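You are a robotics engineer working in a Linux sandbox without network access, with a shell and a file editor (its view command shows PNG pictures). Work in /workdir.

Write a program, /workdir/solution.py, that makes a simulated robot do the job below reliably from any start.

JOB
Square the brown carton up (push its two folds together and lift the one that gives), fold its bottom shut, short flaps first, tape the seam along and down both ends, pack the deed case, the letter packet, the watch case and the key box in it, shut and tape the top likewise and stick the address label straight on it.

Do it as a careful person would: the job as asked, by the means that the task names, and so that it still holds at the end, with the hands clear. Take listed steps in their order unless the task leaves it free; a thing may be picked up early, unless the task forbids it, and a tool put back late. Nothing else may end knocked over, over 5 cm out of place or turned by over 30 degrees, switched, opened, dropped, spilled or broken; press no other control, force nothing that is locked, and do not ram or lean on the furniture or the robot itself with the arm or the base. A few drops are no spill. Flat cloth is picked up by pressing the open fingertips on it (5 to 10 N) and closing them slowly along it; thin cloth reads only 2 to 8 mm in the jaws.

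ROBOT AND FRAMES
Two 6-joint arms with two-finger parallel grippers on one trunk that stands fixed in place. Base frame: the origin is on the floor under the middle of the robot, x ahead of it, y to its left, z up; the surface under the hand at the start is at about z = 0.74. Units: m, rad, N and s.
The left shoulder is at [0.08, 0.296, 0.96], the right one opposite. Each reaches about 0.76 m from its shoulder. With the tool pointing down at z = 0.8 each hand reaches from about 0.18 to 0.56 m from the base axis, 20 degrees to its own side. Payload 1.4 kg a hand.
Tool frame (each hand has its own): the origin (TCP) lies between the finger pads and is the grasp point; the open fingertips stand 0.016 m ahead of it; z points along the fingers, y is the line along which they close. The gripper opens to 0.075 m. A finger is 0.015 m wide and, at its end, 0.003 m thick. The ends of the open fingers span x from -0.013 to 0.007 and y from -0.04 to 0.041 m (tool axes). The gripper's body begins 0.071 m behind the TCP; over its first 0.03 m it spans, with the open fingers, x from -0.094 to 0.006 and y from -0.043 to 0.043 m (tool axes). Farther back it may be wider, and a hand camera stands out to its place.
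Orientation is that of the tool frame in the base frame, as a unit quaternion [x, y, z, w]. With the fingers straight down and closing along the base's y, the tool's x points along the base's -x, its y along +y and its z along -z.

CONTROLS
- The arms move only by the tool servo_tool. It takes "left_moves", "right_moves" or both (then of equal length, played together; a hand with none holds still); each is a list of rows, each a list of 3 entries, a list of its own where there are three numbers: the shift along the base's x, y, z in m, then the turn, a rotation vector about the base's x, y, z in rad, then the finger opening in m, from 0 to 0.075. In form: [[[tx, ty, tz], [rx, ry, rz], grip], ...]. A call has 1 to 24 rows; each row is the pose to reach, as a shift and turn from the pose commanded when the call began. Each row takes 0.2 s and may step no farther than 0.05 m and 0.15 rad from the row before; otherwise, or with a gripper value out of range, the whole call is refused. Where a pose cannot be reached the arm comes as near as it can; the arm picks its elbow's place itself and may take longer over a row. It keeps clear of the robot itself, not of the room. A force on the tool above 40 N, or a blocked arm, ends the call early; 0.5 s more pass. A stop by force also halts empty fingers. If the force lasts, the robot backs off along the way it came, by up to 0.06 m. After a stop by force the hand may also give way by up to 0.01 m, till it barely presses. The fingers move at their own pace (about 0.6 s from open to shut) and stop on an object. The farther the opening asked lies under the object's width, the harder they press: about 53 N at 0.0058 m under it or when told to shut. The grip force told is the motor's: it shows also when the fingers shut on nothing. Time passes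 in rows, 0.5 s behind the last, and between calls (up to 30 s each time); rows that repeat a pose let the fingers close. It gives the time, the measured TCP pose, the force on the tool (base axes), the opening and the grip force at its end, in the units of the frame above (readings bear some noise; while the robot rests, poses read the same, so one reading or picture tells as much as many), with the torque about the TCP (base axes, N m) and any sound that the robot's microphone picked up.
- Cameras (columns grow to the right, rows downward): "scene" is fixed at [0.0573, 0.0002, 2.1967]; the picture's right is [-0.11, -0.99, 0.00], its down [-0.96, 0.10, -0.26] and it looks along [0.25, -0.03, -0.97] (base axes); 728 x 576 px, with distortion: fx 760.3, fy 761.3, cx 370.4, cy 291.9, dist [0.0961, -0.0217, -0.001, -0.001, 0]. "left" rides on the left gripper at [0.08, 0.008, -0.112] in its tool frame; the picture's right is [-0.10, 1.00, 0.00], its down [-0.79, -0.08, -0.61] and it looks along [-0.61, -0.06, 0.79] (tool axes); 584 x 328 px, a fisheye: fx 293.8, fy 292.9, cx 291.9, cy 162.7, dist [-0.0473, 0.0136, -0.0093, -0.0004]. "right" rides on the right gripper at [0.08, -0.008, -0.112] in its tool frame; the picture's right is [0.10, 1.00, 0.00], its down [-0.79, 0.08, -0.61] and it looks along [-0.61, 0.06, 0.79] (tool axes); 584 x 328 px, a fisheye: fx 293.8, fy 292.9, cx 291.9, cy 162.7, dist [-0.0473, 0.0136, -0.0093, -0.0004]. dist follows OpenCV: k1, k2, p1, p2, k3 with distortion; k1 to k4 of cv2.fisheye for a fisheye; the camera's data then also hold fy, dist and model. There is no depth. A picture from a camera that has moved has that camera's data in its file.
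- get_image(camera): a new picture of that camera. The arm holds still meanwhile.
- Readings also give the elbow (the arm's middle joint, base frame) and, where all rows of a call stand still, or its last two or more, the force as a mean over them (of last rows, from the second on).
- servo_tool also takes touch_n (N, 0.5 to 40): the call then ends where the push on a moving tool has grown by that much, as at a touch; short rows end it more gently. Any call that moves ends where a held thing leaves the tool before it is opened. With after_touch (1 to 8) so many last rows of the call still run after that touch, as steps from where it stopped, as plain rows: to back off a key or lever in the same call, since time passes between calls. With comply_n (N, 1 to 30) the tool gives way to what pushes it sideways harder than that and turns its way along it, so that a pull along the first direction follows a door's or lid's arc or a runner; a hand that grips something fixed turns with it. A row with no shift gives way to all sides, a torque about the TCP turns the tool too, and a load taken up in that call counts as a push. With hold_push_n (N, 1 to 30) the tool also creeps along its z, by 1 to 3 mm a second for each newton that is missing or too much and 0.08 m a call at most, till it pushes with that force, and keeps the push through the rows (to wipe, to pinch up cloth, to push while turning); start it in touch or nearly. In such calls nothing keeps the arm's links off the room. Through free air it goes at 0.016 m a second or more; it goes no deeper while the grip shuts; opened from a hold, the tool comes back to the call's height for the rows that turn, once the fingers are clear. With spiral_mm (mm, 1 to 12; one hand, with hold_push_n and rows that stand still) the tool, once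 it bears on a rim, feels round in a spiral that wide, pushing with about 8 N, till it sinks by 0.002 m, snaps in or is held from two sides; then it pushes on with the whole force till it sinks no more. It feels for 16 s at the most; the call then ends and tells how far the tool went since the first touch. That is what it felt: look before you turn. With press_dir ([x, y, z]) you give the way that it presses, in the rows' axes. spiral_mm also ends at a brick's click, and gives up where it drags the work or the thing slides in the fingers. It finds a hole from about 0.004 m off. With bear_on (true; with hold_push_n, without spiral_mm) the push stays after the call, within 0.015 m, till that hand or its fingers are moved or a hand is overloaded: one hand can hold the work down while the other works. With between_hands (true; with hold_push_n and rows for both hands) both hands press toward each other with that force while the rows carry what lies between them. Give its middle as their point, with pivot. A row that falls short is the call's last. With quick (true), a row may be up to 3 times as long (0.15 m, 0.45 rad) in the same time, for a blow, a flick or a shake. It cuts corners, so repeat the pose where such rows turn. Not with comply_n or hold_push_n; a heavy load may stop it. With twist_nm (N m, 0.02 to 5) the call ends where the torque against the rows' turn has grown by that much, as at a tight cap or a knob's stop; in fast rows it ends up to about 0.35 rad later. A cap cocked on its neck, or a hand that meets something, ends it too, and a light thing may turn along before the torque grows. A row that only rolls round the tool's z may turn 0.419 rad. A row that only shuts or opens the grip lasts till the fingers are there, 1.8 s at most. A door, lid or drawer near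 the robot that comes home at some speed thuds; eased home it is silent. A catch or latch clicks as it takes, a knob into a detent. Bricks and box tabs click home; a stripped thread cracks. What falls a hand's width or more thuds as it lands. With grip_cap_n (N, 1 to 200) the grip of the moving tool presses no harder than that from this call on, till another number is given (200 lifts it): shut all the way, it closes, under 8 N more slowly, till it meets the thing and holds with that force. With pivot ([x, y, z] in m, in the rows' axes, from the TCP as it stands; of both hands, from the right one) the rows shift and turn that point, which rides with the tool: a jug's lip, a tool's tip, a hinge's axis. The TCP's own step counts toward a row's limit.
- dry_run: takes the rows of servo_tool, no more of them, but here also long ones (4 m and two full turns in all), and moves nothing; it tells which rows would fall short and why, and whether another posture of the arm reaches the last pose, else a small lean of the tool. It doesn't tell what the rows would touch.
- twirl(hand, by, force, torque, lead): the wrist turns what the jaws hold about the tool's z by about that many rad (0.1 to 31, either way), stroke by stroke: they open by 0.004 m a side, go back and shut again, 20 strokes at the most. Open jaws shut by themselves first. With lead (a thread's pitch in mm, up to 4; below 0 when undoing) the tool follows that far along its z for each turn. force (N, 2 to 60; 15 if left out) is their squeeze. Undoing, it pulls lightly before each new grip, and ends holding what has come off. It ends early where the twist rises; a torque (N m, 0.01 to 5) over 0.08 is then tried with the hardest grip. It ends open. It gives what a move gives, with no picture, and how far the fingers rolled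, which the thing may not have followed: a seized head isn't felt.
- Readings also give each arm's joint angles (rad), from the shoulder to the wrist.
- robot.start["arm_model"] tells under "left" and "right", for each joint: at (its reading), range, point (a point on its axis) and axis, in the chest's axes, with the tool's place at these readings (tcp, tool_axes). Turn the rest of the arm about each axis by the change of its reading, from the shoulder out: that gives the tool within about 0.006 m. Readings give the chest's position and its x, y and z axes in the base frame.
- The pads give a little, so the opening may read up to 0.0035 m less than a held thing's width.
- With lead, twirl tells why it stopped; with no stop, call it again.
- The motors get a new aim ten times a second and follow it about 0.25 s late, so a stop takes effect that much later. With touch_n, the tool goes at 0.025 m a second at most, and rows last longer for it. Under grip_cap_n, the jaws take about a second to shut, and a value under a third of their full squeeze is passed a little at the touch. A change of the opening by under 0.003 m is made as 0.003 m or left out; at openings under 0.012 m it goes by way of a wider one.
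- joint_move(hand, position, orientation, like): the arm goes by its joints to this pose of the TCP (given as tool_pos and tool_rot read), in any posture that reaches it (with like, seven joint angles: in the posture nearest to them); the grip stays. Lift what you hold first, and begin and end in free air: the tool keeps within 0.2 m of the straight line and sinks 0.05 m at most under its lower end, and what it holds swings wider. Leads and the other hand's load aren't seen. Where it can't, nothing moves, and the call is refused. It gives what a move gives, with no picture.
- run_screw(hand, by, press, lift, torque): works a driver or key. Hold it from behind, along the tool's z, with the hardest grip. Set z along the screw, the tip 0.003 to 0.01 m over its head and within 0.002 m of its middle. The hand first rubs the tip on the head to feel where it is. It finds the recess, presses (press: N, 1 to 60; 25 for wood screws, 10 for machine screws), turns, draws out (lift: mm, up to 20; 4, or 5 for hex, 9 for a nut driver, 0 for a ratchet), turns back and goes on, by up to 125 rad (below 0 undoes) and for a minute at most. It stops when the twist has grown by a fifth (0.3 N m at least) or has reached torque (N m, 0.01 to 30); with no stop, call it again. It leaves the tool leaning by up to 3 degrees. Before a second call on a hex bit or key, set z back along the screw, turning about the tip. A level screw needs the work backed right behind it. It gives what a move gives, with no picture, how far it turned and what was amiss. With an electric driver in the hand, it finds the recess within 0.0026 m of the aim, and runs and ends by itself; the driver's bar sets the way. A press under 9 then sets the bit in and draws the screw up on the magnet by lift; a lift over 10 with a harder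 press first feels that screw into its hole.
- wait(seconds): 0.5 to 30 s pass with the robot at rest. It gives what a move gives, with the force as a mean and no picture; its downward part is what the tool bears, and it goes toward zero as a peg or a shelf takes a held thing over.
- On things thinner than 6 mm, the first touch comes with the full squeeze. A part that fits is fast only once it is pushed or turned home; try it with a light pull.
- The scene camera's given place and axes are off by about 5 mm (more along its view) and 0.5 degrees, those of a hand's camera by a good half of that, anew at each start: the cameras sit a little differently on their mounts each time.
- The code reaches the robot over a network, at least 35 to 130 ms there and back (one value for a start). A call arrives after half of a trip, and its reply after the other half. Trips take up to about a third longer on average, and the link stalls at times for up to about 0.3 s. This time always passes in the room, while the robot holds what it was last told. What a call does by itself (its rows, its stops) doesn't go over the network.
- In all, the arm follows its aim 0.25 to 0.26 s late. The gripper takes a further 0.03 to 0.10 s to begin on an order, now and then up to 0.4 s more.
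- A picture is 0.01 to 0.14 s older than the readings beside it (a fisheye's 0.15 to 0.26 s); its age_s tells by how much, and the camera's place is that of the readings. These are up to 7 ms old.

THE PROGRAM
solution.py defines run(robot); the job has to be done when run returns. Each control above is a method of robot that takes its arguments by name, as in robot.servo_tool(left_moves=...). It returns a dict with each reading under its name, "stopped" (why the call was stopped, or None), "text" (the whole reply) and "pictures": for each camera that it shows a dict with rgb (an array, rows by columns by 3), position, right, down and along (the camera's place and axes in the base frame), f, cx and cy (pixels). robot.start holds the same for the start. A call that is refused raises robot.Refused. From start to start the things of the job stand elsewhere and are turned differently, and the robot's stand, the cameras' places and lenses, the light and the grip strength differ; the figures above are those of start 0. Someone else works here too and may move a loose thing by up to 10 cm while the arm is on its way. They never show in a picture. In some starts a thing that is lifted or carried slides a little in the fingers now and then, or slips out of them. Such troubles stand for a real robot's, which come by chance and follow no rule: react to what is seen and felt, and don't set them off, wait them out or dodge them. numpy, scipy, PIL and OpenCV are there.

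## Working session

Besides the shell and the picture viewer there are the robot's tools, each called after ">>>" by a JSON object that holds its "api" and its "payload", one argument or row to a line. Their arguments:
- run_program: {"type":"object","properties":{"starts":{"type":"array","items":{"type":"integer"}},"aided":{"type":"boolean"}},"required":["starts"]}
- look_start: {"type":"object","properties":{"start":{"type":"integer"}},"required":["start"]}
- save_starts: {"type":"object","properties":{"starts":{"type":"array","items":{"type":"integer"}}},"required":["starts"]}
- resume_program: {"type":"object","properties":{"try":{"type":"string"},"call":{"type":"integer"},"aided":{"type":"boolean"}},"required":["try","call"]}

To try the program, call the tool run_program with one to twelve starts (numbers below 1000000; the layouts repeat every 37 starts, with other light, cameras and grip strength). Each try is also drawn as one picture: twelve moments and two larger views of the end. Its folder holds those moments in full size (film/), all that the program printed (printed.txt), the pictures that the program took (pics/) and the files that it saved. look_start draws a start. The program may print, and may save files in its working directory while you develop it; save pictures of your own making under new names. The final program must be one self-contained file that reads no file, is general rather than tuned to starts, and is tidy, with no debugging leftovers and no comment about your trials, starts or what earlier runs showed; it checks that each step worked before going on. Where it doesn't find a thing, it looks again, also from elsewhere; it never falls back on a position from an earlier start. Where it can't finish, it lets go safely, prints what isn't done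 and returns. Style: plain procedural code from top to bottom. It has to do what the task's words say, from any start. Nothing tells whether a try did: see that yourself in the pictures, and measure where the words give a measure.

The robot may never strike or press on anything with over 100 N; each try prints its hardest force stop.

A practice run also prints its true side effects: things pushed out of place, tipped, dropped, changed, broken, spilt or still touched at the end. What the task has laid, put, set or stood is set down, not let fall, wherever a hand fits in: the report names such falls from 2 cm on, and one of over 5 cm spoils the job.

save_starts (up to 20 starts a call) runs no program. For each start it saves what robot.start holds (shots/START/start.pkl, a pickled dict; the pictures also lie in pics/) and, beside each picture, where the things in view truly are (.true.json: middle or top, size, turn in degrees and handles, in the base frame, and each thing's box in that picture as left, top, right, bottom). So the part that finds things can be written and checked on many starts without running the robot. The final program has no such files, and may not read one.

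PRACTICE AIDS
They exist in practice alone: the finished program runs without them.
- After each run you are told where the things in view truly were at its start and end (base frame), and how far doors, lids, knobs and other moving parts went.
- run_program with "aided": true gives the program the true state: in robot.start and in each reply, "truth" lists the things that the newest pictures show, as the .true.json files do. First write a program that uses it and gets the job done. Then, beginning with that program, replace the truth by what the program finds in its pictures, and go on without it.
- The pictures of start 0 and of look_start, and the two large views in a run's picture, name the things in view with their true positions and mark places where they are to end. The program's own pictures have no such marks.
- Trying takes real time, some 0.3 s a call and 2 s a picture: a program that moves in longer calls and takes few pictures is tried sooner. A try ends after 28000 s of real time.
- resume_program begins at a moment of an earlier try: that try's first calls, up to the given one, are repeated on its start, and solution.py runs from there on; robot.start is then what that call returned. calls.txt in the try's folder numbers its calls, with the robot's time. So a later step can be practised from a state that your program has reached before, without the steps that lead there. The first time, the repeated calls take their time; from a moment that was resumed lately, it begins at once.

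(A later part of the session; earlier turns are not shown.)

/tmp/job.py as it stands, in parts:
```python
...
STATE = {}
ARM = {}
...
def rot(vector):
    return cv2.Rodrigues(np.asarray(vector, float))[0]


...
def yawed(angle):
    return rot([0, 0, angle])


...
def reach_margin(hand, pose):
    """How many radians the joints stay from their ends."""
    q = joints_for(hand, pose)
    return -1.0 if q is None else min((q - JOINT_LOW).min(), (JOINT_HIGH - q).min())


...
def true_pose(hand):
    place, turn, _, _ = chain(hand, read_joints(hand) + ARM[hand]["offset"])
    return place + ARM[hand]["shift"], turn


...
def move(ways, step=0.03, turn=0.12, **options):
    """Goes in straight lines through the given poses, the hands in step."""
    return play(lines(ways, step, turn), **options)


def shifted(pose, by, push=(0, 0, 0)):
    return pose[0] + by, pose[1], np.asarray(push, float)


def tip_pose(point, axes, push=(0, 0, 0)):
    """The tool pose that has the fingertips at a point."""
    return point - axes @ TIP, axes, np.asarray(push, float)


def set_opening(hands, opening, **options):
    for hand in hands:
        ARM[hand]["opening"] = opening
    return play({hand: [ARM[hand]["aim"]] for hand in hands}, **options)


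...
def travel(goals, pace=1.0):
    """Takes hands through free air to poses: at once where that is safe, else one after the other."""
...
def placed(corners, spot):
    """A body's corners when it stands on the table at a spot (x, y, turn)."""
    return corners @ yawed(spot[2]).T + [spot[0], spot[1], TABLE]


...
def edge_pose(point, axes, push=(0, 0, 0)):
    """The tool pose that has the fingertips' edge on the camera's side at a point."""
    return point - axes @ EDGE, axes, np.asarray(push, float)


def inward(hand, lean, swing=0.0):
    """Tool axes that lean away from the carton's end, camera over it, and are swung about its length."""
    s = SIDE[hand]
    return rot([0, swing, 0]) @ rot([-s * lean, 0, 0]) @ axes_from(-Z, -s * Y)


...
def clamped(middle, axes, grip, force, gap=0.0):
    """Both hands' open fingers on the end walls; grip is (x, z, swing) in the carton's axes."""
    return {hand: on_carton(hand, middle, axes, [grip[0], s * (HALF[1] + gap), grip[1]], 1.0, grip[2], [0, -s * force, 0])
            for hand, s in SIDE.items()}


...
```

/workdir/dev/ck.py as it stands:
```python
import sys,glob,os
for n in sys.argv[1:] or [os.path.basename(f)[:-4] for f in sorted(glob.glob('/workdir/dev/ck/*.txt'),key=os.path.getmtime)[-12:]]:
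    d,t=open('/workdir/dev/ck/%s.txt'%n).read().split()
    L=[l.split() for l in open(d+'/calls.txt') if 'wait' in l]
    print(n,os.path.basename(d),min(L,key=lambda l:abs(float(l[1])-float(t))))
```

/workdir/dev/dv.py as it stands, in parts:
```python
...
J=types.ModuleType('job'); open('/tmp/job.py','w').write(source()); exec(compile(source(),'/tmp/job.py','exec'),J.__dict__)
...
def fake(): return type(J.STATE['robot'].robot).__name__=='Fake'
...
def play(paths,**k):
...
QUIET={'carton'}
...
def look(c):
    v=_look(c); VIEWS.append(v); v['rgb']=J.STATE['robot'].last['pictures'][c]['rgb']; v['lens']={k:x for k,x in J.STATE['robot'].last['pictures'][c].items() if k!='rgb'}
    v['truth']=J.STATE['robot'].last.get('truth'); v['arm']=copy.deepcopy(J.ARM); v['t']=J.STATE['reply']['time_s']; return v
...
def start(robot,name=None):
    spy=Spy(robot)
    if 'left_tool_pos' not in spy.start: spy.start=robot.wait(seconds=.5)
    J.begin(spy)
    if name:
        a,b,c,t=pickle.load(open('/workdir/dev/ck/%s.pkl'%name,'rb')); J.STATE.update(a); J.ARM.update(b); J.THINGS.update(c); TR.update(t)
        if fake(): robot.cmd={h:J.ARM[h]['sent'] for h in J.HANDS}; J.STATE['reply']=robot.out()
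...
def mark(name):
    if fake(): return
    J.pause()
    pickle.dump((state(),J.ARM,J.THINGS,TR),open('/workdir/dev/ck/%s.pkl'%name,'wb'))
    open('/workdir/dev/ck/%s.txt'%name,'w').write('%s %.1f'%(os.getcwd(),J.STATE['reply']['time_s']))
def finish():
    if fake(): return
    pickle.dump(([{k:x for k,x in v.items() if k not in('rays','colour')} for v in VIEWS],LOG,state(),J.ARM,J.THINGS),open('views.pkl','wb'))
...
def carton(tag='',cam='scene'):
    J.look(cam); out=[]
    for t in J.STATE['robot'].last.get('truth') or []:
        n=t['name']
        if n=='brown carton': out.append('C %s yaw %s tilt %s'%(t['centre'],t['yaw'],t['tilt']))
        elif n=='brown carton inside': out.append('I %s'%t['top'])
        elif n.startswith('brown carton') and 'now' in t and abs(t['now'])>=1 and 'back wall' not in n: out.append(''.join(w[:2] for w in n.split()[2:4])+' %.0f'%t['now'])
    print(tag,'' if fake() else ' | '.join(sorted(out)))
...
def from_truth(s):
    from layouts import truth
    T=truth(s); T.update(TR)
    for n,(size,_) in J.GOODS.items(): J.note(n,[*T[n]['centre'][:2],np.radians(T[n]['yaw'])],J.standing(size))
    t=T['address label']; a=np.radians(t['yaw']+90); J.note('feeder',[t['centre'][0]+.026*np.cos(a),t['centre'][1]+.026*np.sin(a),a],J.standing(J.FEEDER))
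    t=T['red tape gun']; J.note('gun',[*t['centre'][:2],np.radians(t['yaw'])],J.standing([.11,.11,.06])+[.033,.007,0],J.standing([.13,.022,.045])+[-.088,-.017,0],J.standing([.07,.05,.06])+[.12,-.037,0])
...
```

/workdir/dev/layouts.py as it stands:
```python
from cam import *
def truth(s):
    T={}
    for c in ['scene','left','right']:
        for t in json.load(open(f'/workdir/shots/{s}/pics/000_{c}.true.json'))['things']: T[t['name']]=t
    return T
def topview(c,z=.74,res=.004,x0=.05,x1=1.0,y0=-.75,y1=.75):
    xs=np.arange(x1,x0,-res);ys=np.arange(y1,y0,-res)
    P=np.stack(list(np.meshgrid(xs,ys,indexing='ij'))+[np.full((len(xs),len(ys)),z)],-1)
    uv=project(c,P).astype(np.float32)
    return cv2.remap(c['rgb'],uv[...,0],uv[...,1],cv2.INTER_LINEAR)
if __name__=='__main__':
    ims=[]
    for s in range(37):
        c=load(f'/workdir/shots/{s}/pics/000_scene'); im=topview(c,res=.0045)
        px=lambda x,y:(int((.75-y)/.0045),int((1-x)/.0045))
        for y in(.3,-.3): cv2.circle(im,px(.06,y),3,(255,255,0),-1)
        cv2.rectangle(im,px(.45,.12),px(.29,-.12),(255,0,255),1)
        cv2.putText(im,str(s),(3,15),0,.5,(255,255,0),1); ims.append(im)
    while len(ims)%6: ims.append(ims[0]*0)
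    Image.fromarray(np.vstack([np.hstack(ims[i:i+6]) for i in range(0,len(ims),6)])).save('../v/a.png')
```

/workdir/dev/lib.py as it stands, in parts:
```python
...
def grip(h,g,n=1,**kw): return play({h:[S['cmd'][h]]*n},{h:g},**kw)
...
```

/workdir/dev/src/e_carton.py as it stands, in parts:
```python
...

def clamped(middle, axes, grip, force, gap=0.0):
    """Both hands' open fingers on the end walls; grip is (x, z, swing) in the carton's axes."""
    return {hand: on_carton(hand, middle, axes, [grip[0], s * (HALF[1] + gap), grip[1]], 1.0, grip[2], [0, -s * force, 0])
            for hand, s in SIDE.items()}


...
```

>>> {"api": "resume_program", "payload": {
  "try": "026_start4",
  "call": 77,
  "aided": true
}}

```text
start 4: the program ran to its end; ended at 113 s after 9 calls; force stops 0; side effects: cp carton right is still touched; cp carton left is still touched; picture: runs/032_start4/film.png
truly, at the start (base frame, m): brown carton middle [0.475, 0.04, 0.742], turned -90.0 degrees; deed case middle [0.449, -0.537, 0.758], turned 128.0 degrees; brown carton inside top [0.43, 0.04, 0.823], turned -90.0 degrees; letter packet middle [0.463, 0.424, 0.752], turned -90.0 degrees; watch case middle [0.558, 0.398, 0.756], turned 126.0 degrees; key box middle [0.33, 0.316, 0.753], turned 23.0 degrees; address label middle [0.59, 0.28, 0.815], turned -90.0 degrees; brown carton back bottom flap middle [0.384, -0.12, 0.751], turned to 0.0 degrees (shut 90.0, open 0.0); brown carton front bottom flap middle [0.384, 0.04, 0.742], turned to 0.0 degrees (shut 90.0, open 0.0); brown carton left bottom flap middle [0.388, 0.08, 0.748], turned to 0.0 degrees (shut 90.0, open 0.0); brown carton back wall middle [0.475, -0.12, 0.751], turned to 178.0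 degrees (shut 90.0, open 0.0); brown carton left wall middle [0.475, 0.08, 0.748], turned to 2.0 degrees (shut 90.0, open 0.0); brown carton back top flap middle [0.566, -0.12, 0.751], turned to 0.0 degrees (shut 90.0, open 0.0); brown carton front top flap middle [0.566, 0.04, 0.742], turned to 0.0 degrees (shut 90.0, open 0.0); brown carton left top flap middle [0.562, 0.08, 0.748], turned to 0.0 degrees (shut 90.0, open 0.0); red tape gun middle [0.504, -0.348, 0.769], turned 5.0 degrees
truly, at the end (base frame, m): brown carton middle [0.43, 0.103, 0.772], turned -81.0 degrees; deed case middle [0.449, -0.537, 0.758], turned 128.0 degrees; brown carton inside top [0.383, 0.116, 0.851], turned -81.0 degrees; letter packet middle [0.463, 0.424, 0.752], turned -90.0 degrees; watch case middle [0.558, 0.398, 0.756], turned 126.0 degrees; key box middle [0.33, 0.316, 0.753], turned 23.0 degrees; address label middle [0.59, 0.28, 0.815], turned -90.0 degrees; brown carton right wall middle [0.455, -0.048, 0.874], turned to 49.1 degrees (shut 90.0, open 0.0); brown carton right bottom flap middle [0.368, -0.062, 0.874], turned to -0.0 degrees (shut 90.0, open 0.0); brown carton left wall middle [0.417, 0.185, 0.816], turned to 49.1 degrees (shut 90.0, open 0.0); brown carton left top flap middle [0.504, 0.199, 0.816], turned to 0.0 degrees (shut 90.0, open 0.0); brown carton back wall middle [0.441, 0.034, 0.918], turned to 130.9 degrees (shut 90.0, open 0.0); brown carton left bottom flap middle [0.331, 0.171, 0.816], turned to 0.0 degrees (shut 90.0, open 0.0); brown carton back bottom flap middle [0.351, 0.019, 0.918], turned to 0.0 degrees (shut 90.0, open 0.0); brown carton right top flap middle [0.541, -0.034, 0.874], turned to -0.0 degrees (shut 90.0, open 0.0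); brown carton back top flap middle [0.532, 0.048, 0.918], turned to 0.0 degrees (shut 90.0, open 0.0)
truly, parts that move: brown carton back bottom flap turns from 90 (shut) to 0 (open) degrees: 0 at the start, 0 to 0 on the way, 0 at the end; brown carton front bottom flap turns from 90 (shut) to 0 (open) degrees: 0 at the start, 0 to 0 on the way, 0 at the end; brown carton left bottom flap turns from 90 (shut) to 0 (open) degrees: 0 at the start, 0 to 0 on the way, 0 at the end; brown carton back wall turns from 90 (shut) to 0 (open) degrees: 178 at the start, 91.7 to 178 on the way, 130.9 at the end; brown carton left wall turns from 90 (shut) to 0 (open) degrees: 2 at the start, 2 to 88.3 on the way, 49.1 at the end; brown carton back top flap turns from 90 (shut) to 0 (open) degrees: 0 at the start, 0 to 0 on the way, 0 at the end; brown carton front top flap turns from 90 (shut) to 0 (open) degrees: 0 at the start, 0 to 0 on the way, 0 at the end; brown carton left top flap turns from 90 (shut) to 0 (open) degrees: 0 at the start, 0 to 0 on the way, 0 at the end
0.00 t109.1 [0.5, 0.5, -1.2] [-0.5, -1.2, 0.1] 128.8 pitch 0.00 [[0.414, 0.19, 0.817], [0.447, -0.044, 0.875]]
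0.00 t111.5 [0.0, 0.2, -0.2] [0.3, -0.8, -1.9] 131.0 pitch 0.00 [[0.418, 0.182, 0.816], [0.457, -0.05, 0.876]]
0.08 t112.6 [-0.2, 0.2, -1.4] [0.8, 0.0, -0.2] 130.9 pitch 0.00 [[0.417, 0.185, 0.816], [0.455, -0.048, 0.874]]
```

```bash
cd /workdir && ls runs/032_start4/pics runs/032_start4/film && python dev/sheet.py 032 'left,right,scene' 2 0.9
```

```text
runs/032_start4/film:
00_106s.png
01_106s.png
02_109s.png
03_109s.png
04_109s.png
05_112s.png
06_112s.png
07_113s.png
08_113s.png
09_113s.png
10_113s.png
11_113s.png

runs/032_start4/pics:
100_scene.json
100_scene.png
101_left.json
101_left.png
102_right.json
102_right.png
104_scene.json
104_scene.png
106_scene.json
106_scene.png
107_left.json
107_left.png
/workdir/runs/032_start4 6 (1310, 1554)
```

View /workdir/v/a.png

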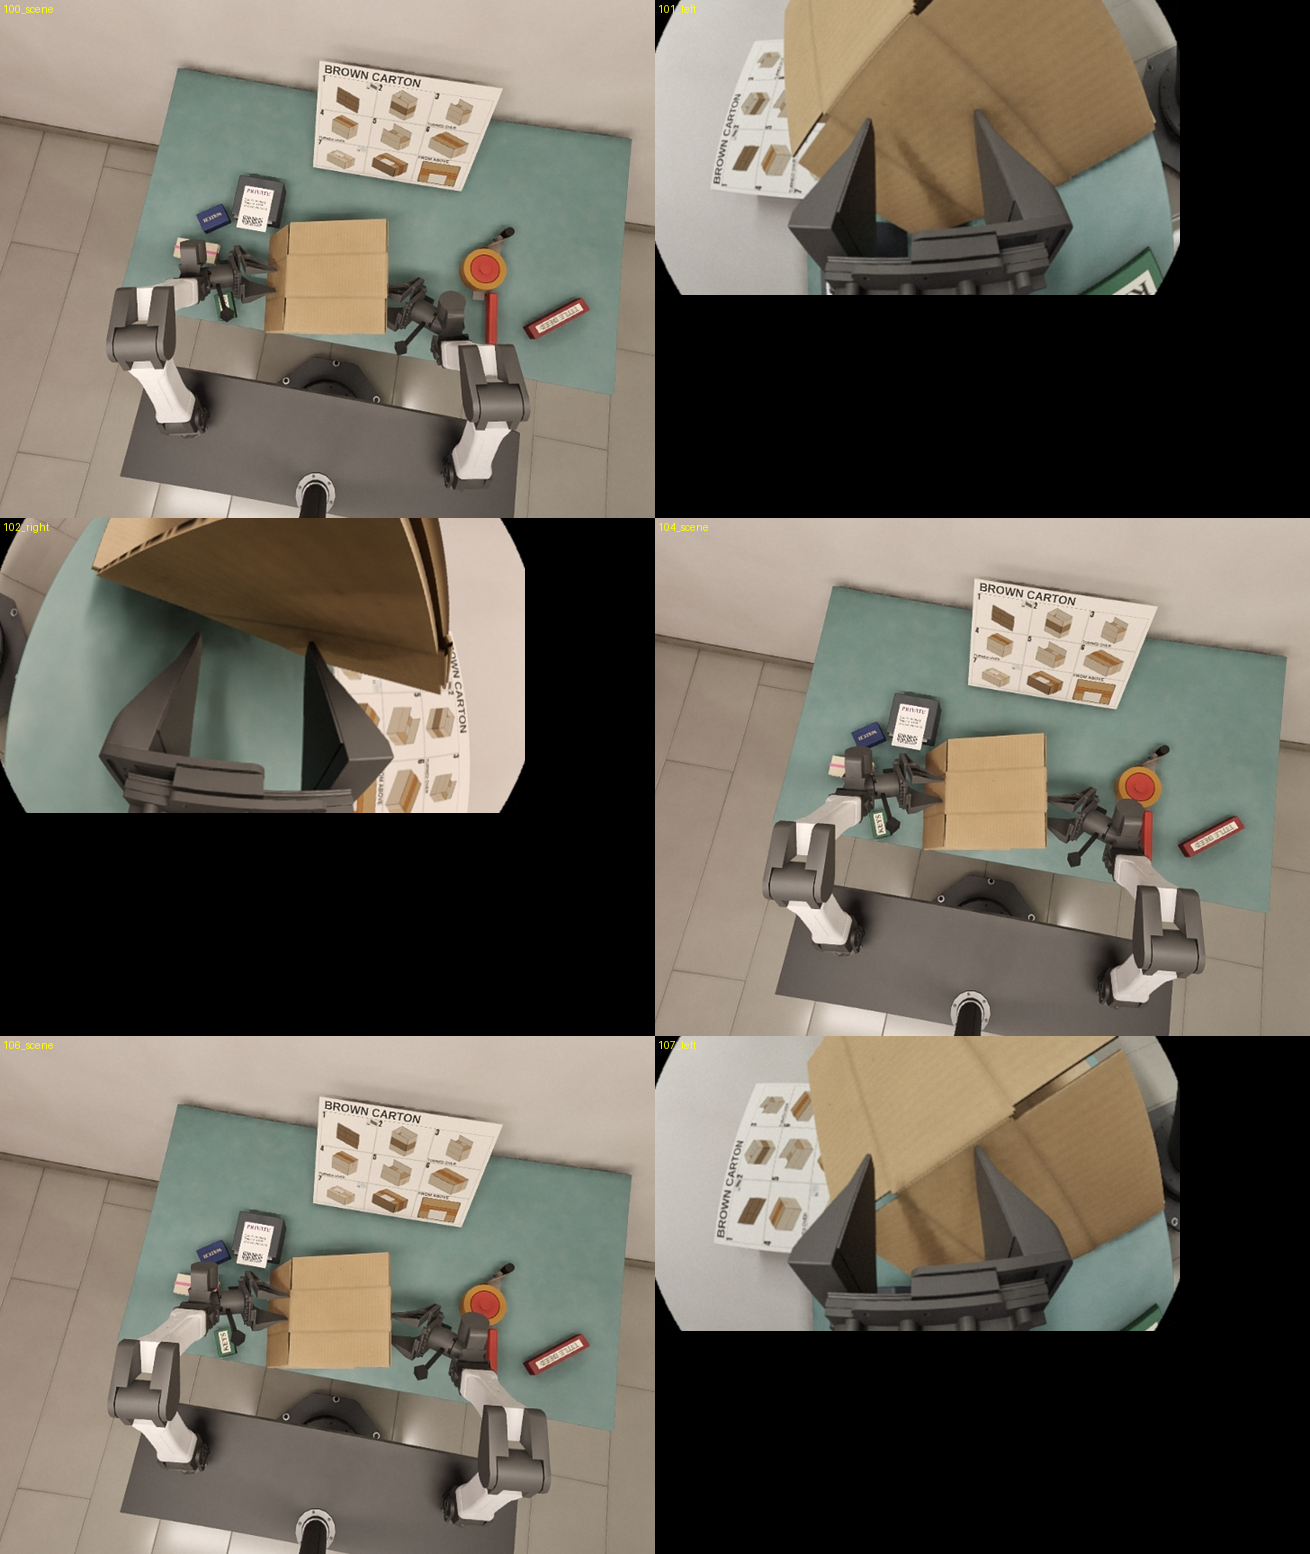

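```bash
cd /workdir && python dev/ck.py; cat > solution.py <<'E'
import sys; sys.path.insert(0,'/workdir/dev')
from dv import *
def run(robot):
    start(robot,'a')
    try:
        QUIET.add('gun'); T=J.together; F=J.folds_held; s1=np.array([.41,.07,0]); g=(0,.025,-.8)
        def show(t):
            J.look('scene'); r=J.STATE['reply']
            if fake(): return
            c=TR['brown carton back top flap']['centre']; d=TR['brown carton back bottom flap']['centre']
            print('%.2f'%t,'t%.1f'%r['time_s'],r['left_force'],r['right_force'],TR['brown carton back wall']['now'],'pitch %.2f'%np.arctan2(d[2]-c[2],c[0]-d[0]),[TR['brown carton %s wall'%h]['centre'] for h in J.HANDS])
            return TR['brown carton back wall']['now']>100
        J.play(T([F(s1,np.interp(a,[.2,.6,1.57],[14,6,6]),a) for a in np.linspace(.2,np.pi/2,16)])); mark('sq')
        mid=J.placed(np.array([0,0,.083]),s1); A=J.yawed(s1[2])
        C=lambda f,gap=0,g=g:J.clamped(mid,A,g,f,gap)
        J.move({'left':[F(s1,0,1.57,gap=.02,above=.002)['left'],F(s1,0,1.57,gap=.025,above=.05)['left'],C(0,.02)['left']]}); J.set_opening(['left'],.06)
        J.move({'left':[C(0,.001)['left']]},step=.01)
        J.move({'right':[C(1.5,0,(0,.055,g[2]))['right']]},step=.015,turn=.08)
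        J.ARM['right']['opening']=.06; J.move({'right':[C(1.5)['right']]},step=.008)
        J.move(T([C(1.5),C(4),C(8),C(12)]),step=.006); show(0)
        P=lambda f,up,F,x=.43,y=.04,g=g:J.clamped(np.array([x,y,.823+up]),J.rot([0,f,0]),g,F)
        J.move(T([P(0,.05,12)]),step=.01); show(0)
        for f in (.08,.12,.16,.25,.4,.6,.9,1.2):
            J.move(T([P(f,.05+.03*f,12)]),step=.01,turn=.04)
            if show(f): break
    finally: finish()
E
grep -n "s1\|spot" runs/023_start4/solution.py | head -8
```

```text
pinched 021_start4 ['55', '80.4', 's', 'wait']
up 022_start4 ['63', '89.3', 's', 'wait']
slid 023_start4 ['54', '82.3', 's', 'wait']
a 023_start4 ['61', '88.7', 's', 'wait']
left 026_start4 ['68', '99.3', 's', 'wait']
clamp 026_start4 ['77', '106.6', 's', 'wait']
stood 026_start4 ['82', '113.1', 's', 'wait']
free 026_start4 ['89', '118.1', 's', 'wait']
clamp26 030_start78 ['63', '100.5', 's', 'wait']
clamp20 030_start41 ['63', '103.6', 's', 'wait']
stood26 030_start78 ['72', '110.8', 's', 'wait']
stood20 030_start41 ['72', '114.5', 's', 'wait']
3:def F(spot,force,lift,ll,lr,zl=.0005,zr=.001,gap=0,above=0,down=2):
4:    m,A=J.placed(np.zeros(3),spot),J.yawed(spot[2])
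12:        s0=J.THINGS['carton']['spot']; s1=np.array([.41,.07,0]); T=J.together
17:        J.move(T([F(s1,6,0,.1,.1,down=0)]),step=.015); show('slid'); mark('slid')
19:            J.move(T([F(s1,0,0,ll,lr,gap=.006,zr=zr)]))
20:            J.play(T([F(s1,x,0,ll,lr,zr=zr) for x in np.linspace(2,f,6)]))
21:            J.play(T([F(s1,f,x,ll,lr,zr=zr) for x in np.linspace(0,.025,5)])); show((ll,lr,zr,f)); J.look('left'); J.look('right')
23:            J.play(T([F(s1,3,x,ll,lr,zr=zr) for x in np.linspace(.025,0,5)]))
```

>>> {"api": "resume_program", "payload": {
  "try": "023_start4",
  "call": 61,
  "aided": true
}}

```text
start 4: the program ran to its end; ended at 109 s after 13 calls; force stops 0; side effects: cp carton right is still touched; cp carton left is still touched; picture: runs/033_start4/film.png
truly, at the start (base frame, m): brown carton middle [0.475, 0.04, 0.742], turned -90.0 degrees; deed case middle [0.449, -0.537, 0.758], turned 128.0 degrees; brown carton inside top [0.43, 0.04, 0.823], turned -90.0 degrees; letter packet middle [0.463, 0.424, 0.752], turned -90.0 degrees; watch case middle [0.558, 0.398, 0.756], turned 126.0 degrees; key box middle [0.33, 0.316, 0.753], turned 23.0 degrees; address label middle [0.59, 0.28, 0.815], turned -90.0 degrees; brown carton back bottom flap middle [0.384, -0.12, 0.751], turned to 0.0 degrees (shut 90.0, open 0.0); brown carton front bottom flap middle [0.384, 0.04, 0.742], turned to 0.0 degrees (shut 90.0, open 0.0); brown carton left bottom flap middle [0.388, 0.08, 0.748], turned to 0.0 degrees (shut 90.0, open 0.0); brown carton back wall middle [0.475, -0.12, 0.751], turned to 178.0 degrees (shut 90.0, open 0.0); brown carton left wall middle [0.475, 0.08, 0.748], turned to 2.0 degrees (shut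 90.0, open 0.0); brown carton back top flap middle [0.566, -0.12, 0.751], turned to 0.0 degrees (shut 90.0, open 0.0); brown carton front top flap middle [0.566, 0.04, 0.742], turned to 0.0 degrees (shut 90.0, open 0.0); brown carton left top flap middle [0.562, 0.08, 0.748], turned to 0.0 degrees (shut 90.0, open 0.0); red tape gun middle [0.504, -0.348, 0.769], turned 5.0 degrees
truly, at the end (base frame, m): brown carton middle [0.429, 0.104, 0.772], turned -81.0 degrees; deed case middle [0.449, -0.537, 0.758], turned 128.0 degrees; brown carton inside top [0.382, 0.117, 0.851], turned -81.0 degrees; letter packet middle [0.463, 0.424, 0.752], turned -90.0 degrees; watch case middle [0.558, 0.398, 0.756], turned 126.0 degrees; key box middle [0.33, 0.316, 0.753], turned 23.0 degrees; address label middle [0.59, 0.28, 0.815], turned -90.0 degrees; brown carton right wall middle [0.454, -0.048, 0.874], turned to 48.6 degrees (shut 90.0, open 0.0); brown carton right bottom flap middle [0.368, -0.062, 0.874], turned to -0.0 degrees (shut 90.0, open 0.0); brown carton left wall middle [0.416, 0.185, 0.816], turned to 48.6 degrees (shut 90.0, open 0.0); brown carton left top flap middle [0.502, 0.199, 0.816], turned to 0.0 degrees (shut 90.0, open 0.0); brown carton back wall middle [0.441, 0.034, 0.918], turned to 131.4 degrees (shut 90.0, open 0.0); brown carton left bottom flap middle [0.329, 0.171, 0.816], turned to 0.0 degrees (shut 90.0, open 0.0); brown carton back bottom flap middle [0.351, 0.018, 0.918], turned to 0.0 degrees (shut 90.0, open 0.0); brown carton right top flap middle [0.541, -0.033, 0.874], turned to -0.0 degrees (shut 90.0, open 0.0); brown carton back top flap middle [0.531, 0.049, 0.918], turned to 0.0 degrees (shut 90.0, open 0.0)
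truly, parts that move: brown carton back bottom flap turns from 90 (shut) to 0 (open) degrees: 0 at the start, 0 to 0 on the way, 0 at the end; brown carton front bottom flap turns from 90 (shut) to 0 (open) degrees: 0 at the start, 0 to 0.1 on the way, 0 at the end; brown carton left bottom flap turns from 90 (shut) to 0 (open) degrees: 0 at the start, 0 to 0 on the way, 0 at the end; brown carton back wall turns from 90 (shut) to 0 (open) degrees: 178 at the start, 88.8 to 178 on the way, 131.4 at the end; brown carton left wall turns from 90 (shut) to 0 (open) degrees: 2 at the start, 2 to 91.3 on the way, 48.6 at the end; brown carton back top flap turns from 90 (shut) to 0 (open) degrees: 0 at the start, 0 to 0 on the way, 0 at the end; brown carton front top flap turns from 90 (shut) to 0 (open) degrees: 0 at the start, 0 to 0 on the way, 0 at the end; brown carton left top flap turns from 90 (shut) to 0 (open) degrees: 0 at the start, 0 to 0 on the way, 0 at the end
0.00 t105.2 [0.6, 0.8, -0.9] [-0.3, -1.0, -0.4] 130.1 pitch 0.65 [[0.412, 0.189, 0.817], [0.448, -0.044, 0.876]]
0.00 t107.5 [1.8, 0.6, -0.3] [-0.7, -1.5, -1.0] 131.5 pitch 0.00 [[0.416, 0.183, 0.816], [0.455, -0.049, 0.876]]
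0.08 t108.5 [-0.1, 0.1, 0.4] [-0.2, 0.0, -1.1] 131.4 pitch 0.00 [[0.416, 0.185, 0.816], [0.454, -0.048, 0.874]]
```

```bash
cd /workdir && python - <<'E'
import re
f='dev/src/e_carton.py'; s=open(f).read()
s=s.replace("def clamped(middle, axes, grip, force, gap=0.0):","def clamped(middle, axes, grip, force, gap=0.0, lean=1.0):").replace("grip[1]], 1.0, grip[2]","grip[1]], lean, grip[2]")
open(f,'w').write(s)
E
cat > /tmp/t.py <<'E'
import sys; sys.path.insert(0,'/workdir/dev')
from dv import *
for lean in (1.2,1.3,1.4):
  for y in (-.03,0,.04,.07):
    for x in (.41,.46):
      out=''
      for sw in np.arange(-2.2,1.3,.2):
        m=[J.reach_margin(h,p) for h,p in J.clamped(np.array([x,y,.87]),J.rot([0,sw,0]),(0,0,0),0,lean=lean).items()]
        out+='#' if min(m)>.15 else '+' if min(m)>.05 else '.'
      print(lean,y,x,out)
E
python /tmp/t.py; python dev/ck.py sq
```

```text
1.2 -0.03 0.41 .....##########...
1.2 -0.03 0.46 ....##########....
1.2 0 0.41 ....+##########+..
1.2 0 0.46 ....###########...
1.2 0.04 0.41 .....#########+...
1.2 0.04 0.46 ....##########....
1.2 0.07 0.41 .....+###+++......
1.2 0.07 0.46 ....+#####+++.....
1.3 -0.03 0.41 ....+++########...
1.3 -0.03 0.46 ....++########....
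1.3 0 0.41 ....+###########..
1.3 0 0.46 ....###########...
1.3 0.04 0.41 ....+++#######+...
1.3 0.04 0.46 ....+++######+....
1.3 0.07 0.41 .....++#++........
1.3 0.07 0.46 .....++##+........
1.4 -0.03 0.41 ......++++#++++...
1.4 -0.03 0.46 .....+++++++++....
1.4 0 0.41 ....+++++++++###..
1.4 0 0.46 ...+++++++++++#...
1.4 0.04 0.41 ......+++++.......
1.4 0.04 0.46 ......+++++++.....
1.4 0.07 0.41 ......++..........
1.4 0.07 0.46 ......++..........
sq 033_start4 ['63', '93.6', 's', 'wait']
```

```bash
cd /workdir && cat > solution.py <<'E'
import sys; sys.path.insert(0,'/workdir/dev')
from dv import *
def run(robot):
    start(robot,'sq')
    try:
        QUIET.add('gun'); T=J.together; F=J.folds_held; s1=np.array([.41,.07,0]); g=(0,.025,-1.0); L=1.3
        def show(t):
            J.look('scene'); r=J.STATE['reply']
            if fake(): return
            c=TR['brown carton back top flap']['centre']; d=TR['brown carton back bottom flap']['centre']
            print('%.2f'%t,'t%.1f'%r['time_s'],r['left_force'],r['right_force'],TR['brown carton back wall']['now'],'pitch %.2f'%np.arctan2(d[2]-c[2],c[0]-d[0]),[TR['brown carton %s wall'%h]['centre'] for h in J.HANDS])
            return TR['brown carton back wall']['now']>100
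        mid=J.placed(np.array([0,0,.083]),s1); A=J.yawed(s1[2])
        C=lambda f,gap=0,g=g:J.clamped(mid,A,g,f,gap,L)
        J.move({'left':[F(s1,0,1.57,gap=.02,above=.002)['left'],F(s1,0,1.57,gap=.025,above=.05)['left'],C(0,.02)['left']]}); J.set_opening(['left'],.06)
        J.move({'left':[C(0,.001)['left']]},step=.01)
        J.move({'right':[C(1.5,0,(0,.055,g[2]))['right']]},step=.015,turn=.08); show(-2)
        J.ARM['right']['opening']=.06; J.move({'right':[C(1.5)['right']]},step=.008); show(-1)
        J.move(T([C(1.5),C(4),C(8),C(12)]),step=.006)
        if show(0): return
        P=lambda f,up,F,x=.43,y=.0,g=g:J.clamped(np.array([x,y,.823+up]),J.rot([0,f,0]),g,F,0,L)
        J.move(T([P(0,.05,12)]),step=.01); show(0)
        for f in (.15,.4,.7,1,1.3,1.57):
            J.move(T([P(f,.05+.03*f,12)]),step=.01,turn=.06)
            if show(f): break
    finally: finish()
E
```

```text
(no output)
```

>>> {"api": "resume_program", "payload": {
  "try": "033_start4",
  "call": 63,
  "aided": true
}}

```text
start 4: the program ran to its end; ended at 119 s after 23 calls; force stops 2, the hardest at 49 N; side effects: cp carton left top is still touched; cp carton back top is still touched; picture: runs/034_start4/film.png
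truly, at the start (base frame, m): brown carton middle [0.475, 0.04, 0.742], turned -90.0 degrees; deed case middle [0.449, -0.537, 0.758], turned 128.0 degrees; brown carton inside top [0.43, 0.04, 0.823], turned -90.0 degrees; letter packet middle [0.463, 0.424, 0.752], turned -90.0 degrees; watch case middle [0.558, 0.398, 0.756], turned 126.0 degrees; key box middle [0.33, 0.316, 0.753], turned 23.0 degrees; address label middle [0.59, 0.28, 0.815], turned -90.0 degrees; brown carton back bottom flap middle [0.384, -0.12, 0.751], turned to 0.0 degrees (shut 90.0, open 0.0); brown carton front bottom flap middle [0.384, 0.04, 0.742], turned to 0.0 degrees (shut 90.0, open 0.0); brown carton left bottom flap middle [0.388, 0.08, 0.748], turned to 0.0 degrees (shut 90.0, open 0.0); brown carton back wall middle [0.475, -0.12, 0.751], turned to 178.0 degrees (shut 90.0, open 0.0); brown carton left wall middle [0.475, 0.08, 0.748], turned to 2.0 degrees (shut 90.0, open 0.0); brown carton back top flap middle [0.566, -0.12, 0.751], turned to 0.0 degrees (shut 90.0, open 0.0); brown carton front top flap middle [0.566, 0.04, 0.742], turned to 0.0 degrees (shut 90.0, open 0.0); brown carton left top flap middle [0.562, 0.08, 0.748], turned to 0.0 degrees (shut 90.0, open 0.0); red tape gun middle [0.504, -0.348, 0.769], turned 5.0 degrees
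truly, at the end (base frame, m): brown carton middle [0.424, 0.021, 0.773], turned -93.0 degrees; deed case middle [0.449, -0.537, 0.758], turned 128.0 degrees; brown carton inside top [0.379, 0.002, 0.853], turned -93.0 degrees; letter packet middle [0.463, 0.424, 0.752], turned -90.0 degrees; watch case middle [0.558, 0.398, 0.756], turned 126.0 degrees; key box middle [0.33, 0.316, 0.753], turned 23.0 degrees; address label middle [0.59, 0.28, 0.815], turned -90.0 degrees; brown carton left wall middle [0.43, 0.117, 0.883], turned to 90.0 degrees (shut 90.0, open 0.0); brown carton left top flap middle [0.518, 0.113, 0.882], turned to 0.0 degrees (shut 90.0, open 0.0); brown carton left bottom flap middle [0.343, 0.122, 0.884], turned to 0.0 degrees (shut 90.0, open 0.0); brown carton right top flap middle [0.505, -0.122, 0.82], turned to -0.0 degrees (shut 90.0, open 0.0); brown carton right wall middle [0.417, -0.118, 0.821], turned to 90.0 degrees (shut 90.0, open 0.0); brown carton back wall middle [0.424, -0.021, 0.931], turned to 90.0 degrees (shut 90.0, open 0.0); brown carton back top flap middle [0.515, -0.025, 0.926], turned to 5.3 degrees (shut 90.0, open 0.0); brown carton right bottom flap middle [0.33, -0.114, 0.822], turned to -0.0 degrees (shut 90.0, open 0.0); brown carton back bottom flap middle [0.333, -0.016, 0.933], turned to 0.0 degrees (shut 90.0, open 0.0)
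truly, parts that move: brown carton back bottom flap turns from 90 (shut) to 0 (open) degrees: 0 at the start, 0 to 0 on the way, 0 at the end; brown carton front bottom flap turns from 90 (shut) to 0 (open) degrees: 0 at the start, 0 to 0 on the way, 0 at the end; brown carton left bottom flap turns from 90 (shut) to 0 (open) degrees: 0 at the start, 0 to 0 on the way, 0 at the end; brown carton back wall turns from 90 (shut) to 0 (open) degrees: 178 at the start, 78 to 178 on the way, 90 at the end; brown carton left wall turns from 90 (shut) to 0 (open) degrees: 2 at the start, 2 to 102 on the way, 90 at the end; brown carton back top flap turns from 90 (shut) to 0 (open) degrees: 0 at the start, 0 to 5.3 on the way, 5.3 at the end; brown carton front top flap turns from 90 (shut) to 0 (open) degrees: 0 at the start, 0 to 0 on the way, 0 at the end; brown carton left top flap turns from 90 (shut) to 0 (open) degrees: 0 at the start, 0 to 0 on the way, 0 at the end
-2.00 t102.1 [0.4, 0.4, -0.5] [-1.1, -1.5, 18.0] 91.5 pitch 0.00 [[0.415, 0.186, 0.824], [0.411, -0.058, 0.824]]
   STOP t103 stopped in row 3 (right hand): the force on the tool passed its limit at 49 N (the readings are from after the
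-1.00 t103.4 [-1.0, 1.0, -0.3] [-0.6, -2.1, 4.7] 92.3 pitch 0.00 [[0.415, 0.187, 0.824], [0.411, -0.057, 0.824]]
   STOP t106 stopped in row 10 (right hand): the force on the tool passed its limit at 44 N (the readings are from after th
0.00 t106.0 [0.0, 0.2, 0.5] [-2.1, -2.5, 7.3] 91.9 pitch 0.00 [[0.415, 0.188, 0.824], [0.411, -0.056, 0.824]]
0.00 t108.8 [3.8, 30.0, 7.0] [-3.0, -21.9, 15.7] 96.7 pitch 0.00 [[0.44, 0.125, 0.884], [0.411, -0.108, 0.817]]
0.15 t110.1 [1.3, 21.3, 5.7] [-1.9, -14.2, 11.7] 89.3 pitch 0.00 [[0.431, 0.12, 0.895], [0.413, -0.111, 0.819]]
0.40 t111.7 [0.0, 13.4, 3.3] [-1.5, -9.0, 7.2] 82.6 pitch 0.00 [[0.427, 0.116, 0.907], [0.415, -0.112, 0.821]]
0.70 t113.6 [-1.7, 8.4, 3.7] [-0.7, -6.7, 4.4] 78.0 pitch 0.00 [[0.431, 0.112, 0.916], [0.416, -0.112, 0.822]]
1.00 t115.5 [-0.6, 2.1, 0.3] [0.4, -2.7, 5.0] 85.0 pitch 0.02 [[0.431, 0.114, 0.899], [0.418, -0.117, 0.822]]
1.30 t117.4 [0.4, 1.6, 0.2] [0.7, -4.1, 6.0] 87.7 pitch 0.04 [[0.433, 0.116, 0.891], [0.418, -0.117, 0.822]]
1.57 t119.1 [0.4, 3.2, -0.4] [-0.2, -5.1, 8.5] 90.0 pitch 0.04 [[0.43, 0.117, 0.883], [0.417, -0.118, 0.821]]
```

```bash
cd /workdir && cat > solution.py <<'E'
import sys; sys.path.insert(0,'/workdir/dev')
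from dv import *
def run(robot):
    start(robot,'cal')
    try:
        from_truth(4)
        J.ARM['left']['opening']=0
        pin=J.tip_pose(np.array([.40,.10,.747]),J.rot([-.4,0,0])@J.DOWN)
        J.travel({'left':J.shifted(pin,.04*Z)}); J.move({'left':[pin,J.shifted(pin,0,-22*Z)]},step=.005)
        for name,w,A in (('cam edge .57 open',.06,J.inward('right',.57)),('cam edge .57 shut',0,J.inward('right',.57)),('cam edge .2 open',.06,J.inward('right',.2)),('back edge -.3 open',.06,J.inward('right',-.3)@J.yawed(0)),('side .7 shut',0,J.rot([.7,0,0])@J.DOWN),('upright shut',0,J.DOWN),('upright open',.06,J.DOWN)):
            pt=np.array([.42,-.14,.7515]); p=J.edge_pose(pt,A) if 'cam' in name else J.tip_pose(pt+.001*Z,A)
            if J.reach_margin('right',p)<.05: print(name,'no reach'); continue
            J.ARM['right']['opening']=w; J.travel({'right':J.shifted(p,.03*Z)})
            J.move({'right':[p,J.shifted(p,0,-8*Z)]},step=.01); out=[]
            for d in (.025*X,-.01*X,.025*Y,-.01*Y):
                J.move({'right':[J.shifted(p,d,-8*Z)]},step=.008); out.append(J.STATE['reply']['right_force'])
            print(name,out); J.move({'right':[J.shifted(p,.04*Z)]})
        carton()
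    finally: finish()
E
python dev/fake.py 4 2>&1 | tail -20
```

```text
cam edge .57 open [[-0.8, 0.8, -0.4], [-0.8, 0.8, -0.4], [-0.8, 0.8, -0.4], [-0.8, 0.8, -0.4]]
cam edge .57 shut [[-0.8, 0.8, -0.4], [-0.8, 0.8, -0.4], [-0.8, 0.8, -0.4], [-0.8, 0.8, -0.4]]
cam edge .2 open [[-0.8, 0.8, -0.4], [-0.8, 0.8, -0.4], [-0.8, 0.8, -0.4], [-0.8, 0.8, -0.4]]
back edge -.3 open no reach
side .7 shut [[-0.8, 0.8, -0.4], [-0.8, 0.8, -0.4], [-0.8, 0.8, -0.4], [-0.8, 0.8, -0.4]]
upright shut [[-0.8, 0.8, -0.4], [-0.8, 0.8, -0.4], [-0.8, 0.8, -0.4], [-0.8, 0.8, -0.4]]
upright open [[-0.8, 0.8, -0.4], [-0.8, 0.8, -0.4], [-0.8, 0.8, -0.4], [-0.8, 0.8, -0.4]]
 
time 70.2
```

>>> {"api": "resume_program", "payload": {
  "try": "021_start4",
  "call": 48,
  "aided": true
}}

```text
start 4: the program ran to its end; ended at 143 s after 45 calls; force stops 0; side effects: cp carton left bottom is still touched; picture: runs/035_start4/film.png
truly, at the start (base frame, m): brown carton middle [0.475, 0.04, 0.742], turned -90.0 degrees; deed case middle [0.449, -0.537, 0.758], turned 128.0 degrees; brown carton inside top [0.43, 0.04, 0.823], turned -90.0 degrees; letter packet middle [0.463, 0.424, 0.752], turned -90.0 degrees; watch case middle [0.558, 0.398, 0.756], turned 126.0 degrees; key box middle [0.33, 0.316, 0.753], turned 23.0 degrees; address label middle [0.59, 0.28, 0.815], turned -90.0 degrees; brown carton back bottom flap middle [0.384, -0.12, 0.751], turned to 0.0 degrees (shut 90.0, open 0.0); brown carton front bottom flap middle [0.384, 0.04, 0.742], turned to 0.0 degrees (shut 90.0, open 0.0); brown carton left bottom flap middle [0.388, 0.08, 0.748], turned to 0.0 degrees (shut 90.0, open 0.0); brown carton back wall middle [0.475, -0.12, 0.751],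 turned to 178.0 degrees (shut 90.0, open 0.0); brown carton left wall middle [0.475, 0.08, 0.748], turned to 2.0 degrees (shut 90.0, open 0.0); brown carton back top flap middle [0.566, -0.12, 0.751], turned to 0.0 degrees (shut 90.0, open 0.0); brown carton front top flap middle [0.566, 0.04, 0.742], turned to 0.0 degrees (shut 90.0, open 0.0); brown carton left top flap middle [0.562, 0.08, 0.748], turned to 0.0 degrees (shut 90.0, open 0.0); red tape gun middle [0.504, -0.348, 0.769], turned 5.0 degrees
truly, at the end (base frame, m): deed case middle [0.449, -0.537, 0.758], turned 128.0 degrees; brown carton inside top [0.431, 0.041, 0.823], turned -90.0 degrees; letter packet middle [0.463, 0.424, 0.752], turned -90.0 degrees; watch case middle [0.558, 0.398, 0.756], turned 126.0 degrees; key box middle [0.33, 0.316, 0.753], turned 23.0 degrees; address label middle [0.59, 0.28, 0.815], turned -90.0 degrees; brown carton left bottom flap middle [0.388, 0.081, 0.748], turned to 0.3 degrees (shut 90.0, open 0.0); brown carton front bottom flap middle [0.384, 0.041, 0.742], turned to 0.0 degrees (shut 90.0, open 0.0); brown carton back bottom flap middle [0.385, -0.119, 0.751], turned to 0.4 degrees (shut 90.0, open 0.0); brown carton left wall middle [0.475, 0.082, 0.748], turned to 2.0 degrees (shut 90.0, open 0.0); brown carton back wall middle [0.477, -0.118, 0.751], turned to 178.0 degrees (shut 90.0, open 0.0); brown carton back top flap middle [0.568, -0.118, 0.751], turned to 0.0 degrees (shut 90.0, open 0.0); brown carton left top flap middle [0.563, 0.082, 0.748], turned to 0.0 degrees (shut 90.0, open 0.0); brown carton front top flap middle [0.567, 0.042, 0.742], turned to -0.0 degrees (shut 90.0, open 0.0); red tape gun middle [0.504, -0.348, 0.769], turned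 5.0 degrees; label feeder middle [0.616, 0.28, 0.777], turned -90.0 degrees
truly, parts that move: brown carton back bottom flap turns from 90 (shut) to 0 (open) degrees: 0 at the start, 0 to 0.5 on the way, 0.4 at the end; brown carton front bottom flap turns from 90 (shut) to 0 (open) degrees: 0 at the start, 0 to 0.1 on the way, 0 at the end; brown carton left bottom flap turns from 90 (shut) to 0 (open) degrees: 0 at the start, 0 to 0.3 on the way, 0.3 at the end; brown carton back wall turns from 90 (shut) to 0 (open) degrees: 178 at the start, 178 to 178 on the way, 178 at the end; brown carton left wall turns from 90 (shut) to 0 (open) degrees: 2 at the start, 2 to 2 on the way, 2 at the end; brown carton back top flap turns from 90 (shut) to 0 (open) degrees: 0 at the start, 0 to 0 on the way, 0 at the end; brown carton front top flap turns from 90 (shut) to 0 (open) degrees: 0 at the start, 0 to 0 on the way, -0 at the end; brown carton left top flap turns from 90 (shut) to 0 (open) degrees: 0 at the start, 0 to 0 on the way, 0 at the end
cam edge .57 open [[-7.9, -6.6, 17.4], [3.5, -5.0, 14.4], [-1.6, -12.0, 20.3], [0.8, 5.4, 8.5]]
cam edge .57 shut [[-7.6, -6.9, 19.3], [0.6, -6.8, 15.4], [-0.4, -10.1, 18.1], [-0.5, 5.3, 8.2]]
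cam edge .2 open [[-6.6, -2.3, 16.5], [4.0, -4.7, 14.3], [-3.4, -13.4, 26.9], [-0.3, 2.3, 8.2]]
back edge -.3 open no reach
side .7 shut [[-4.9, -0.4, 6.1], [3.3, -0.7, 8.4], [0.8, -8.2, 13.6], [-0.6, 1.4, 4.2]]
upright shut [[-4.8, -0.1, 4.6], [3.1, -0.6, 10.7], [-1.0, -4.8, 6.9], [1.5, 2.9, 6.8]]
upright open [[-3.8, -0.7, 3.6], [4.0, -2.3, 12.5], [2.7, -7.9, 13.4], [1.2, 3.7, 8.2]]
 I [0.431, 0.041, 0.823] | lewa 2 | riwa 2
```

```bash
cd /workdir && cat > solution.py <<'E'
import sys; sys.path.insert(0,'/workdir/dev')
from dv import *
def run(robot):
    start(robot,'sq')
    try:
        T=J.together; F=J.folds_held; s1=np.array([.41,.07,0]); g=(0,.025,-.8); L=1.0
        def show(t):
            J.look('scene'); r=J.STATE['reply']
            if fake(): return
            print(t,'t%.1f'%r['time_s'],r['left_force'],r['right_force'],TR['brown carton back wall']['now'],[TR['brown carton %s wall'%h]['centre'] for h in J.HANDS],[((J.true_pose(h)[0]-J.ARM[h]['aim'][0])*1000).round(1) for h in J.HANDS])
            return TR['brown carton back wall']['now']>100
        mid=J.placed(np.array([0,0,.083]),s1); A=J.yawed(s1[2])
        C=lambda f,gap=0,g=g:J.clamped(mid,A,g,f,gap,L)
        J.move({'left':[F(s1,0,1.57,gap=.02,above=.002)['left'],F(s1,0,1.57,gap=.025,above=.05)['left'],C(0,.02)['left']]}); J.set_opening(['left'],.06)
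        J.move({'left':[C(0,.001)['left']]},step=.01); show('left')
        J.move({'right':[C(1.5,0,(0,.055,g[2]))['right']]},step=.015,turn=.08); show('right')
        J.ARM['right']['opening']=.06; J.move({'right':[C(1.5)['right']]},step=.008); show('open')
        for f in (1.5,3,4.5,6,8,10,12):
            J.move(T([C(f)]),step=.006); J.look('left'); J.look('right')
            if show(f): return
    finally: finish()
E
```

```text
(no output)
```

>>> {"api": "resume_program", "payload": {
  "try": "033_start4",
  "call": 63,
  "aided": true
}}

```text
start 4: the program ran to its end; ended at 105 s after 12 calls; force stops 0; side effects: cp carton right is still touched; cp carton left is still touched; picture: runs/036_start4/film.png
truly, at the start (base frame, m): brown carton middle [0.475, 0.04, 0.742], turned -90.0 degrees; deed case middle [0.449, -0.537, 0.758], turned 128.0 degrees; brown carton inside top [0.43, 0.04, 0.823], turned -90.0 degrees; letter packet middle [0.463, 0.424, 0.752], turned -90.0 degrees; watch case middle [0.558, 0.398, 0.756], turned 126.0 degrees; key box middle [0.33, 0.316, 0.753], turned 23.0 degrees; address label middle [0.59, 0.28, 0.815], turned -90.0 degrees; brown carton back bottom flap middle [0.384, -0.12, 0.751], turned to 0.0 degrees (shut 90.0, open 0.0); brown carton front bottom flap middle [0.384, 0.04, 0.742], turned to 0.0 degrees (shut 90.0, open 0.0); brown carton left bottom flap middle [0.388, 0.08, 0.748], turned to 0.0 degrees (shut 90.0, open 0.0); brown carton back wall middle [0.475, -0.12, 0.751], turned to 178.0 degrees (shut 90.0, open 0.0); brown carton left wall middle [0.475, 0.08, 0.748], turned to 2.0 degrees (shut 90.0, open 0.0); brown carton back top flap middle [0.566, -0.12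, 0.751], turned to 0.0 degrees (shut 90.0, open 0.0); brown carton front top flap middle [0.566, 0.04, 0.742], turned to 0.0 degrees (shut 90.0, open 0.0); brown carton left top flap middle [0.562, 0.08, 0.748], turned to 0.0 degrees (shut 90.0, open 0.0); red tape gun middle [0.504, -0.348, 0.769], turned 5.0 degrees
truly, at the end (base frame, m): brown carton middle [0.431, 0.105, 0.761], turned -81.0 degrees; deed case middle [0.449, -0.537, 0.758], turned 128.0 degrees; brown carton inside top [0.384, 0.112, 0.842], turned -81.0 degrees; letter packet middle [0.463, 0.424, 0.752], turned -90.0 degrees; watch case middle [0.558, 0.398, 0.756], turned 126.0 degrees; key box middle [0.33, 0.316, 0.753], turned 23.0 degrees; address label middle [0.59, 0.28, 0.815], turned -90.0 degrees; brown carton left wall middle [0.417, 0.192, 0.818], turned to 56.8 degrees (shut 90.0, open 0.0); brown carton right bottom flap middle [0.367, -0.058, 0.856], turned to -0.0 degrees (shut 90.0, open 0.0); brown carton right wall middle [0.453, -0.045, 0.856], turned to 56.8 degrees (shut 90.0, open 0.0); brown carton left bottom flap middle [0.331, 0.179, 0.818], turned to 0.0 degrees (shut 90.0, open 0.0); brown carton left top flap middle [0.504, 0.205, 0.818], turned to 0.0 degrees (shut 90.0, open 0.0); brown carton back bottom flap middle [0.35, 0.028, 0.912], turned to 0.0 degrees (shut 90.0, open 0.0); brown carton back wall middle [0.44, 0.042, 0.912], turned to 123.2 degrees (shut 90.0, open 0.0); brown carton right top flap middle [0.54, -0.032, 0.856], turned to -0.0 degrees (shut 90.0, open 0.0); brown carton front bottom flap middle [0.34, 0.091, 0.762], turned to 0.1 degrees (shut 90.0, open 0.0)
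truly, parts that move: brown carton back bottom flap turns from 90 (shut) to 0 (open) degrees: 0 at the start, 0 to 0 on the way, 0 at the end; brown carton front bottom flap turns from 90 (shut) to 0 (open) degrees: 0 at the start, 0 to 0.1 on the way, 0.1 at the end; brown carton left bottom flap turns from 90 (shut) to 0 (open) degrees: 0 at the start, 0 to 0 on the way, 0 at the end; brown carton back wall turns from 90 (shut) to 0 (open) degrees: 178 at the start, 88.8 to 178 on the way, 123.2 at the end; brown carton left wall turns from 90 (shut) to 0 (open) degrees: 2 at the start, 2 to 91.3 on the way, 56.8 at the end; brown carton back top flap turns from 90 (shut) to 0 (open) degrees: 0 at the start, 0 to 0 on the way, 0 at the end; brown carton front top flap turns from 90 (shut) to 0 (open) degrees: 0 at the start, 0 to 0 on the way, 0 at the end; brown carton left top flap turns from 90 (shut) to 0 (open) degrees: 0 at the start, 0 to 0 on the way, 0 at the end
left t99.1 [-0.2, 3.1, 0.0] [0.0, -2.5, 6.4] 89.8 [[0.414, 0.188, 0.824], [0.412, -0.055, 0.824]] [array([ 0.9,  2.6, -1. ]), array([ 1.2, -2.1, -1.6])]
right t102.7 [-0.4, 4.6, -0.5] [-3.1, -4.7, 10.4] 89.1 [[0.415, 0.189, 0.824], [0.412, -0.054, 0.824]] [array([ 2.2,  3.1, -1.6]), array([-3.9,  3.4, 23.2])]
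open t104.2 [-0.4, 0.9, -0.8] [-0.7, -1.9, -0.6] 104.6 [[0.416, 0.192, 0.823], [0.45, -0.049, 0.842]] [array([ 1.8,  1.8, -1.7]), array([-0.2, -0.1,  1.7])]
1.5 t105.1 [0.2, 1.5, 1.6] [-0.7, -0.9, 1.2] 123.2 [[0.417, 0.192, 0.818], [0.453, -0.045, 0.856]] [array([-0.1,  0.1,  0.2]), array([-0.2, -0.1,  1.7])]
```

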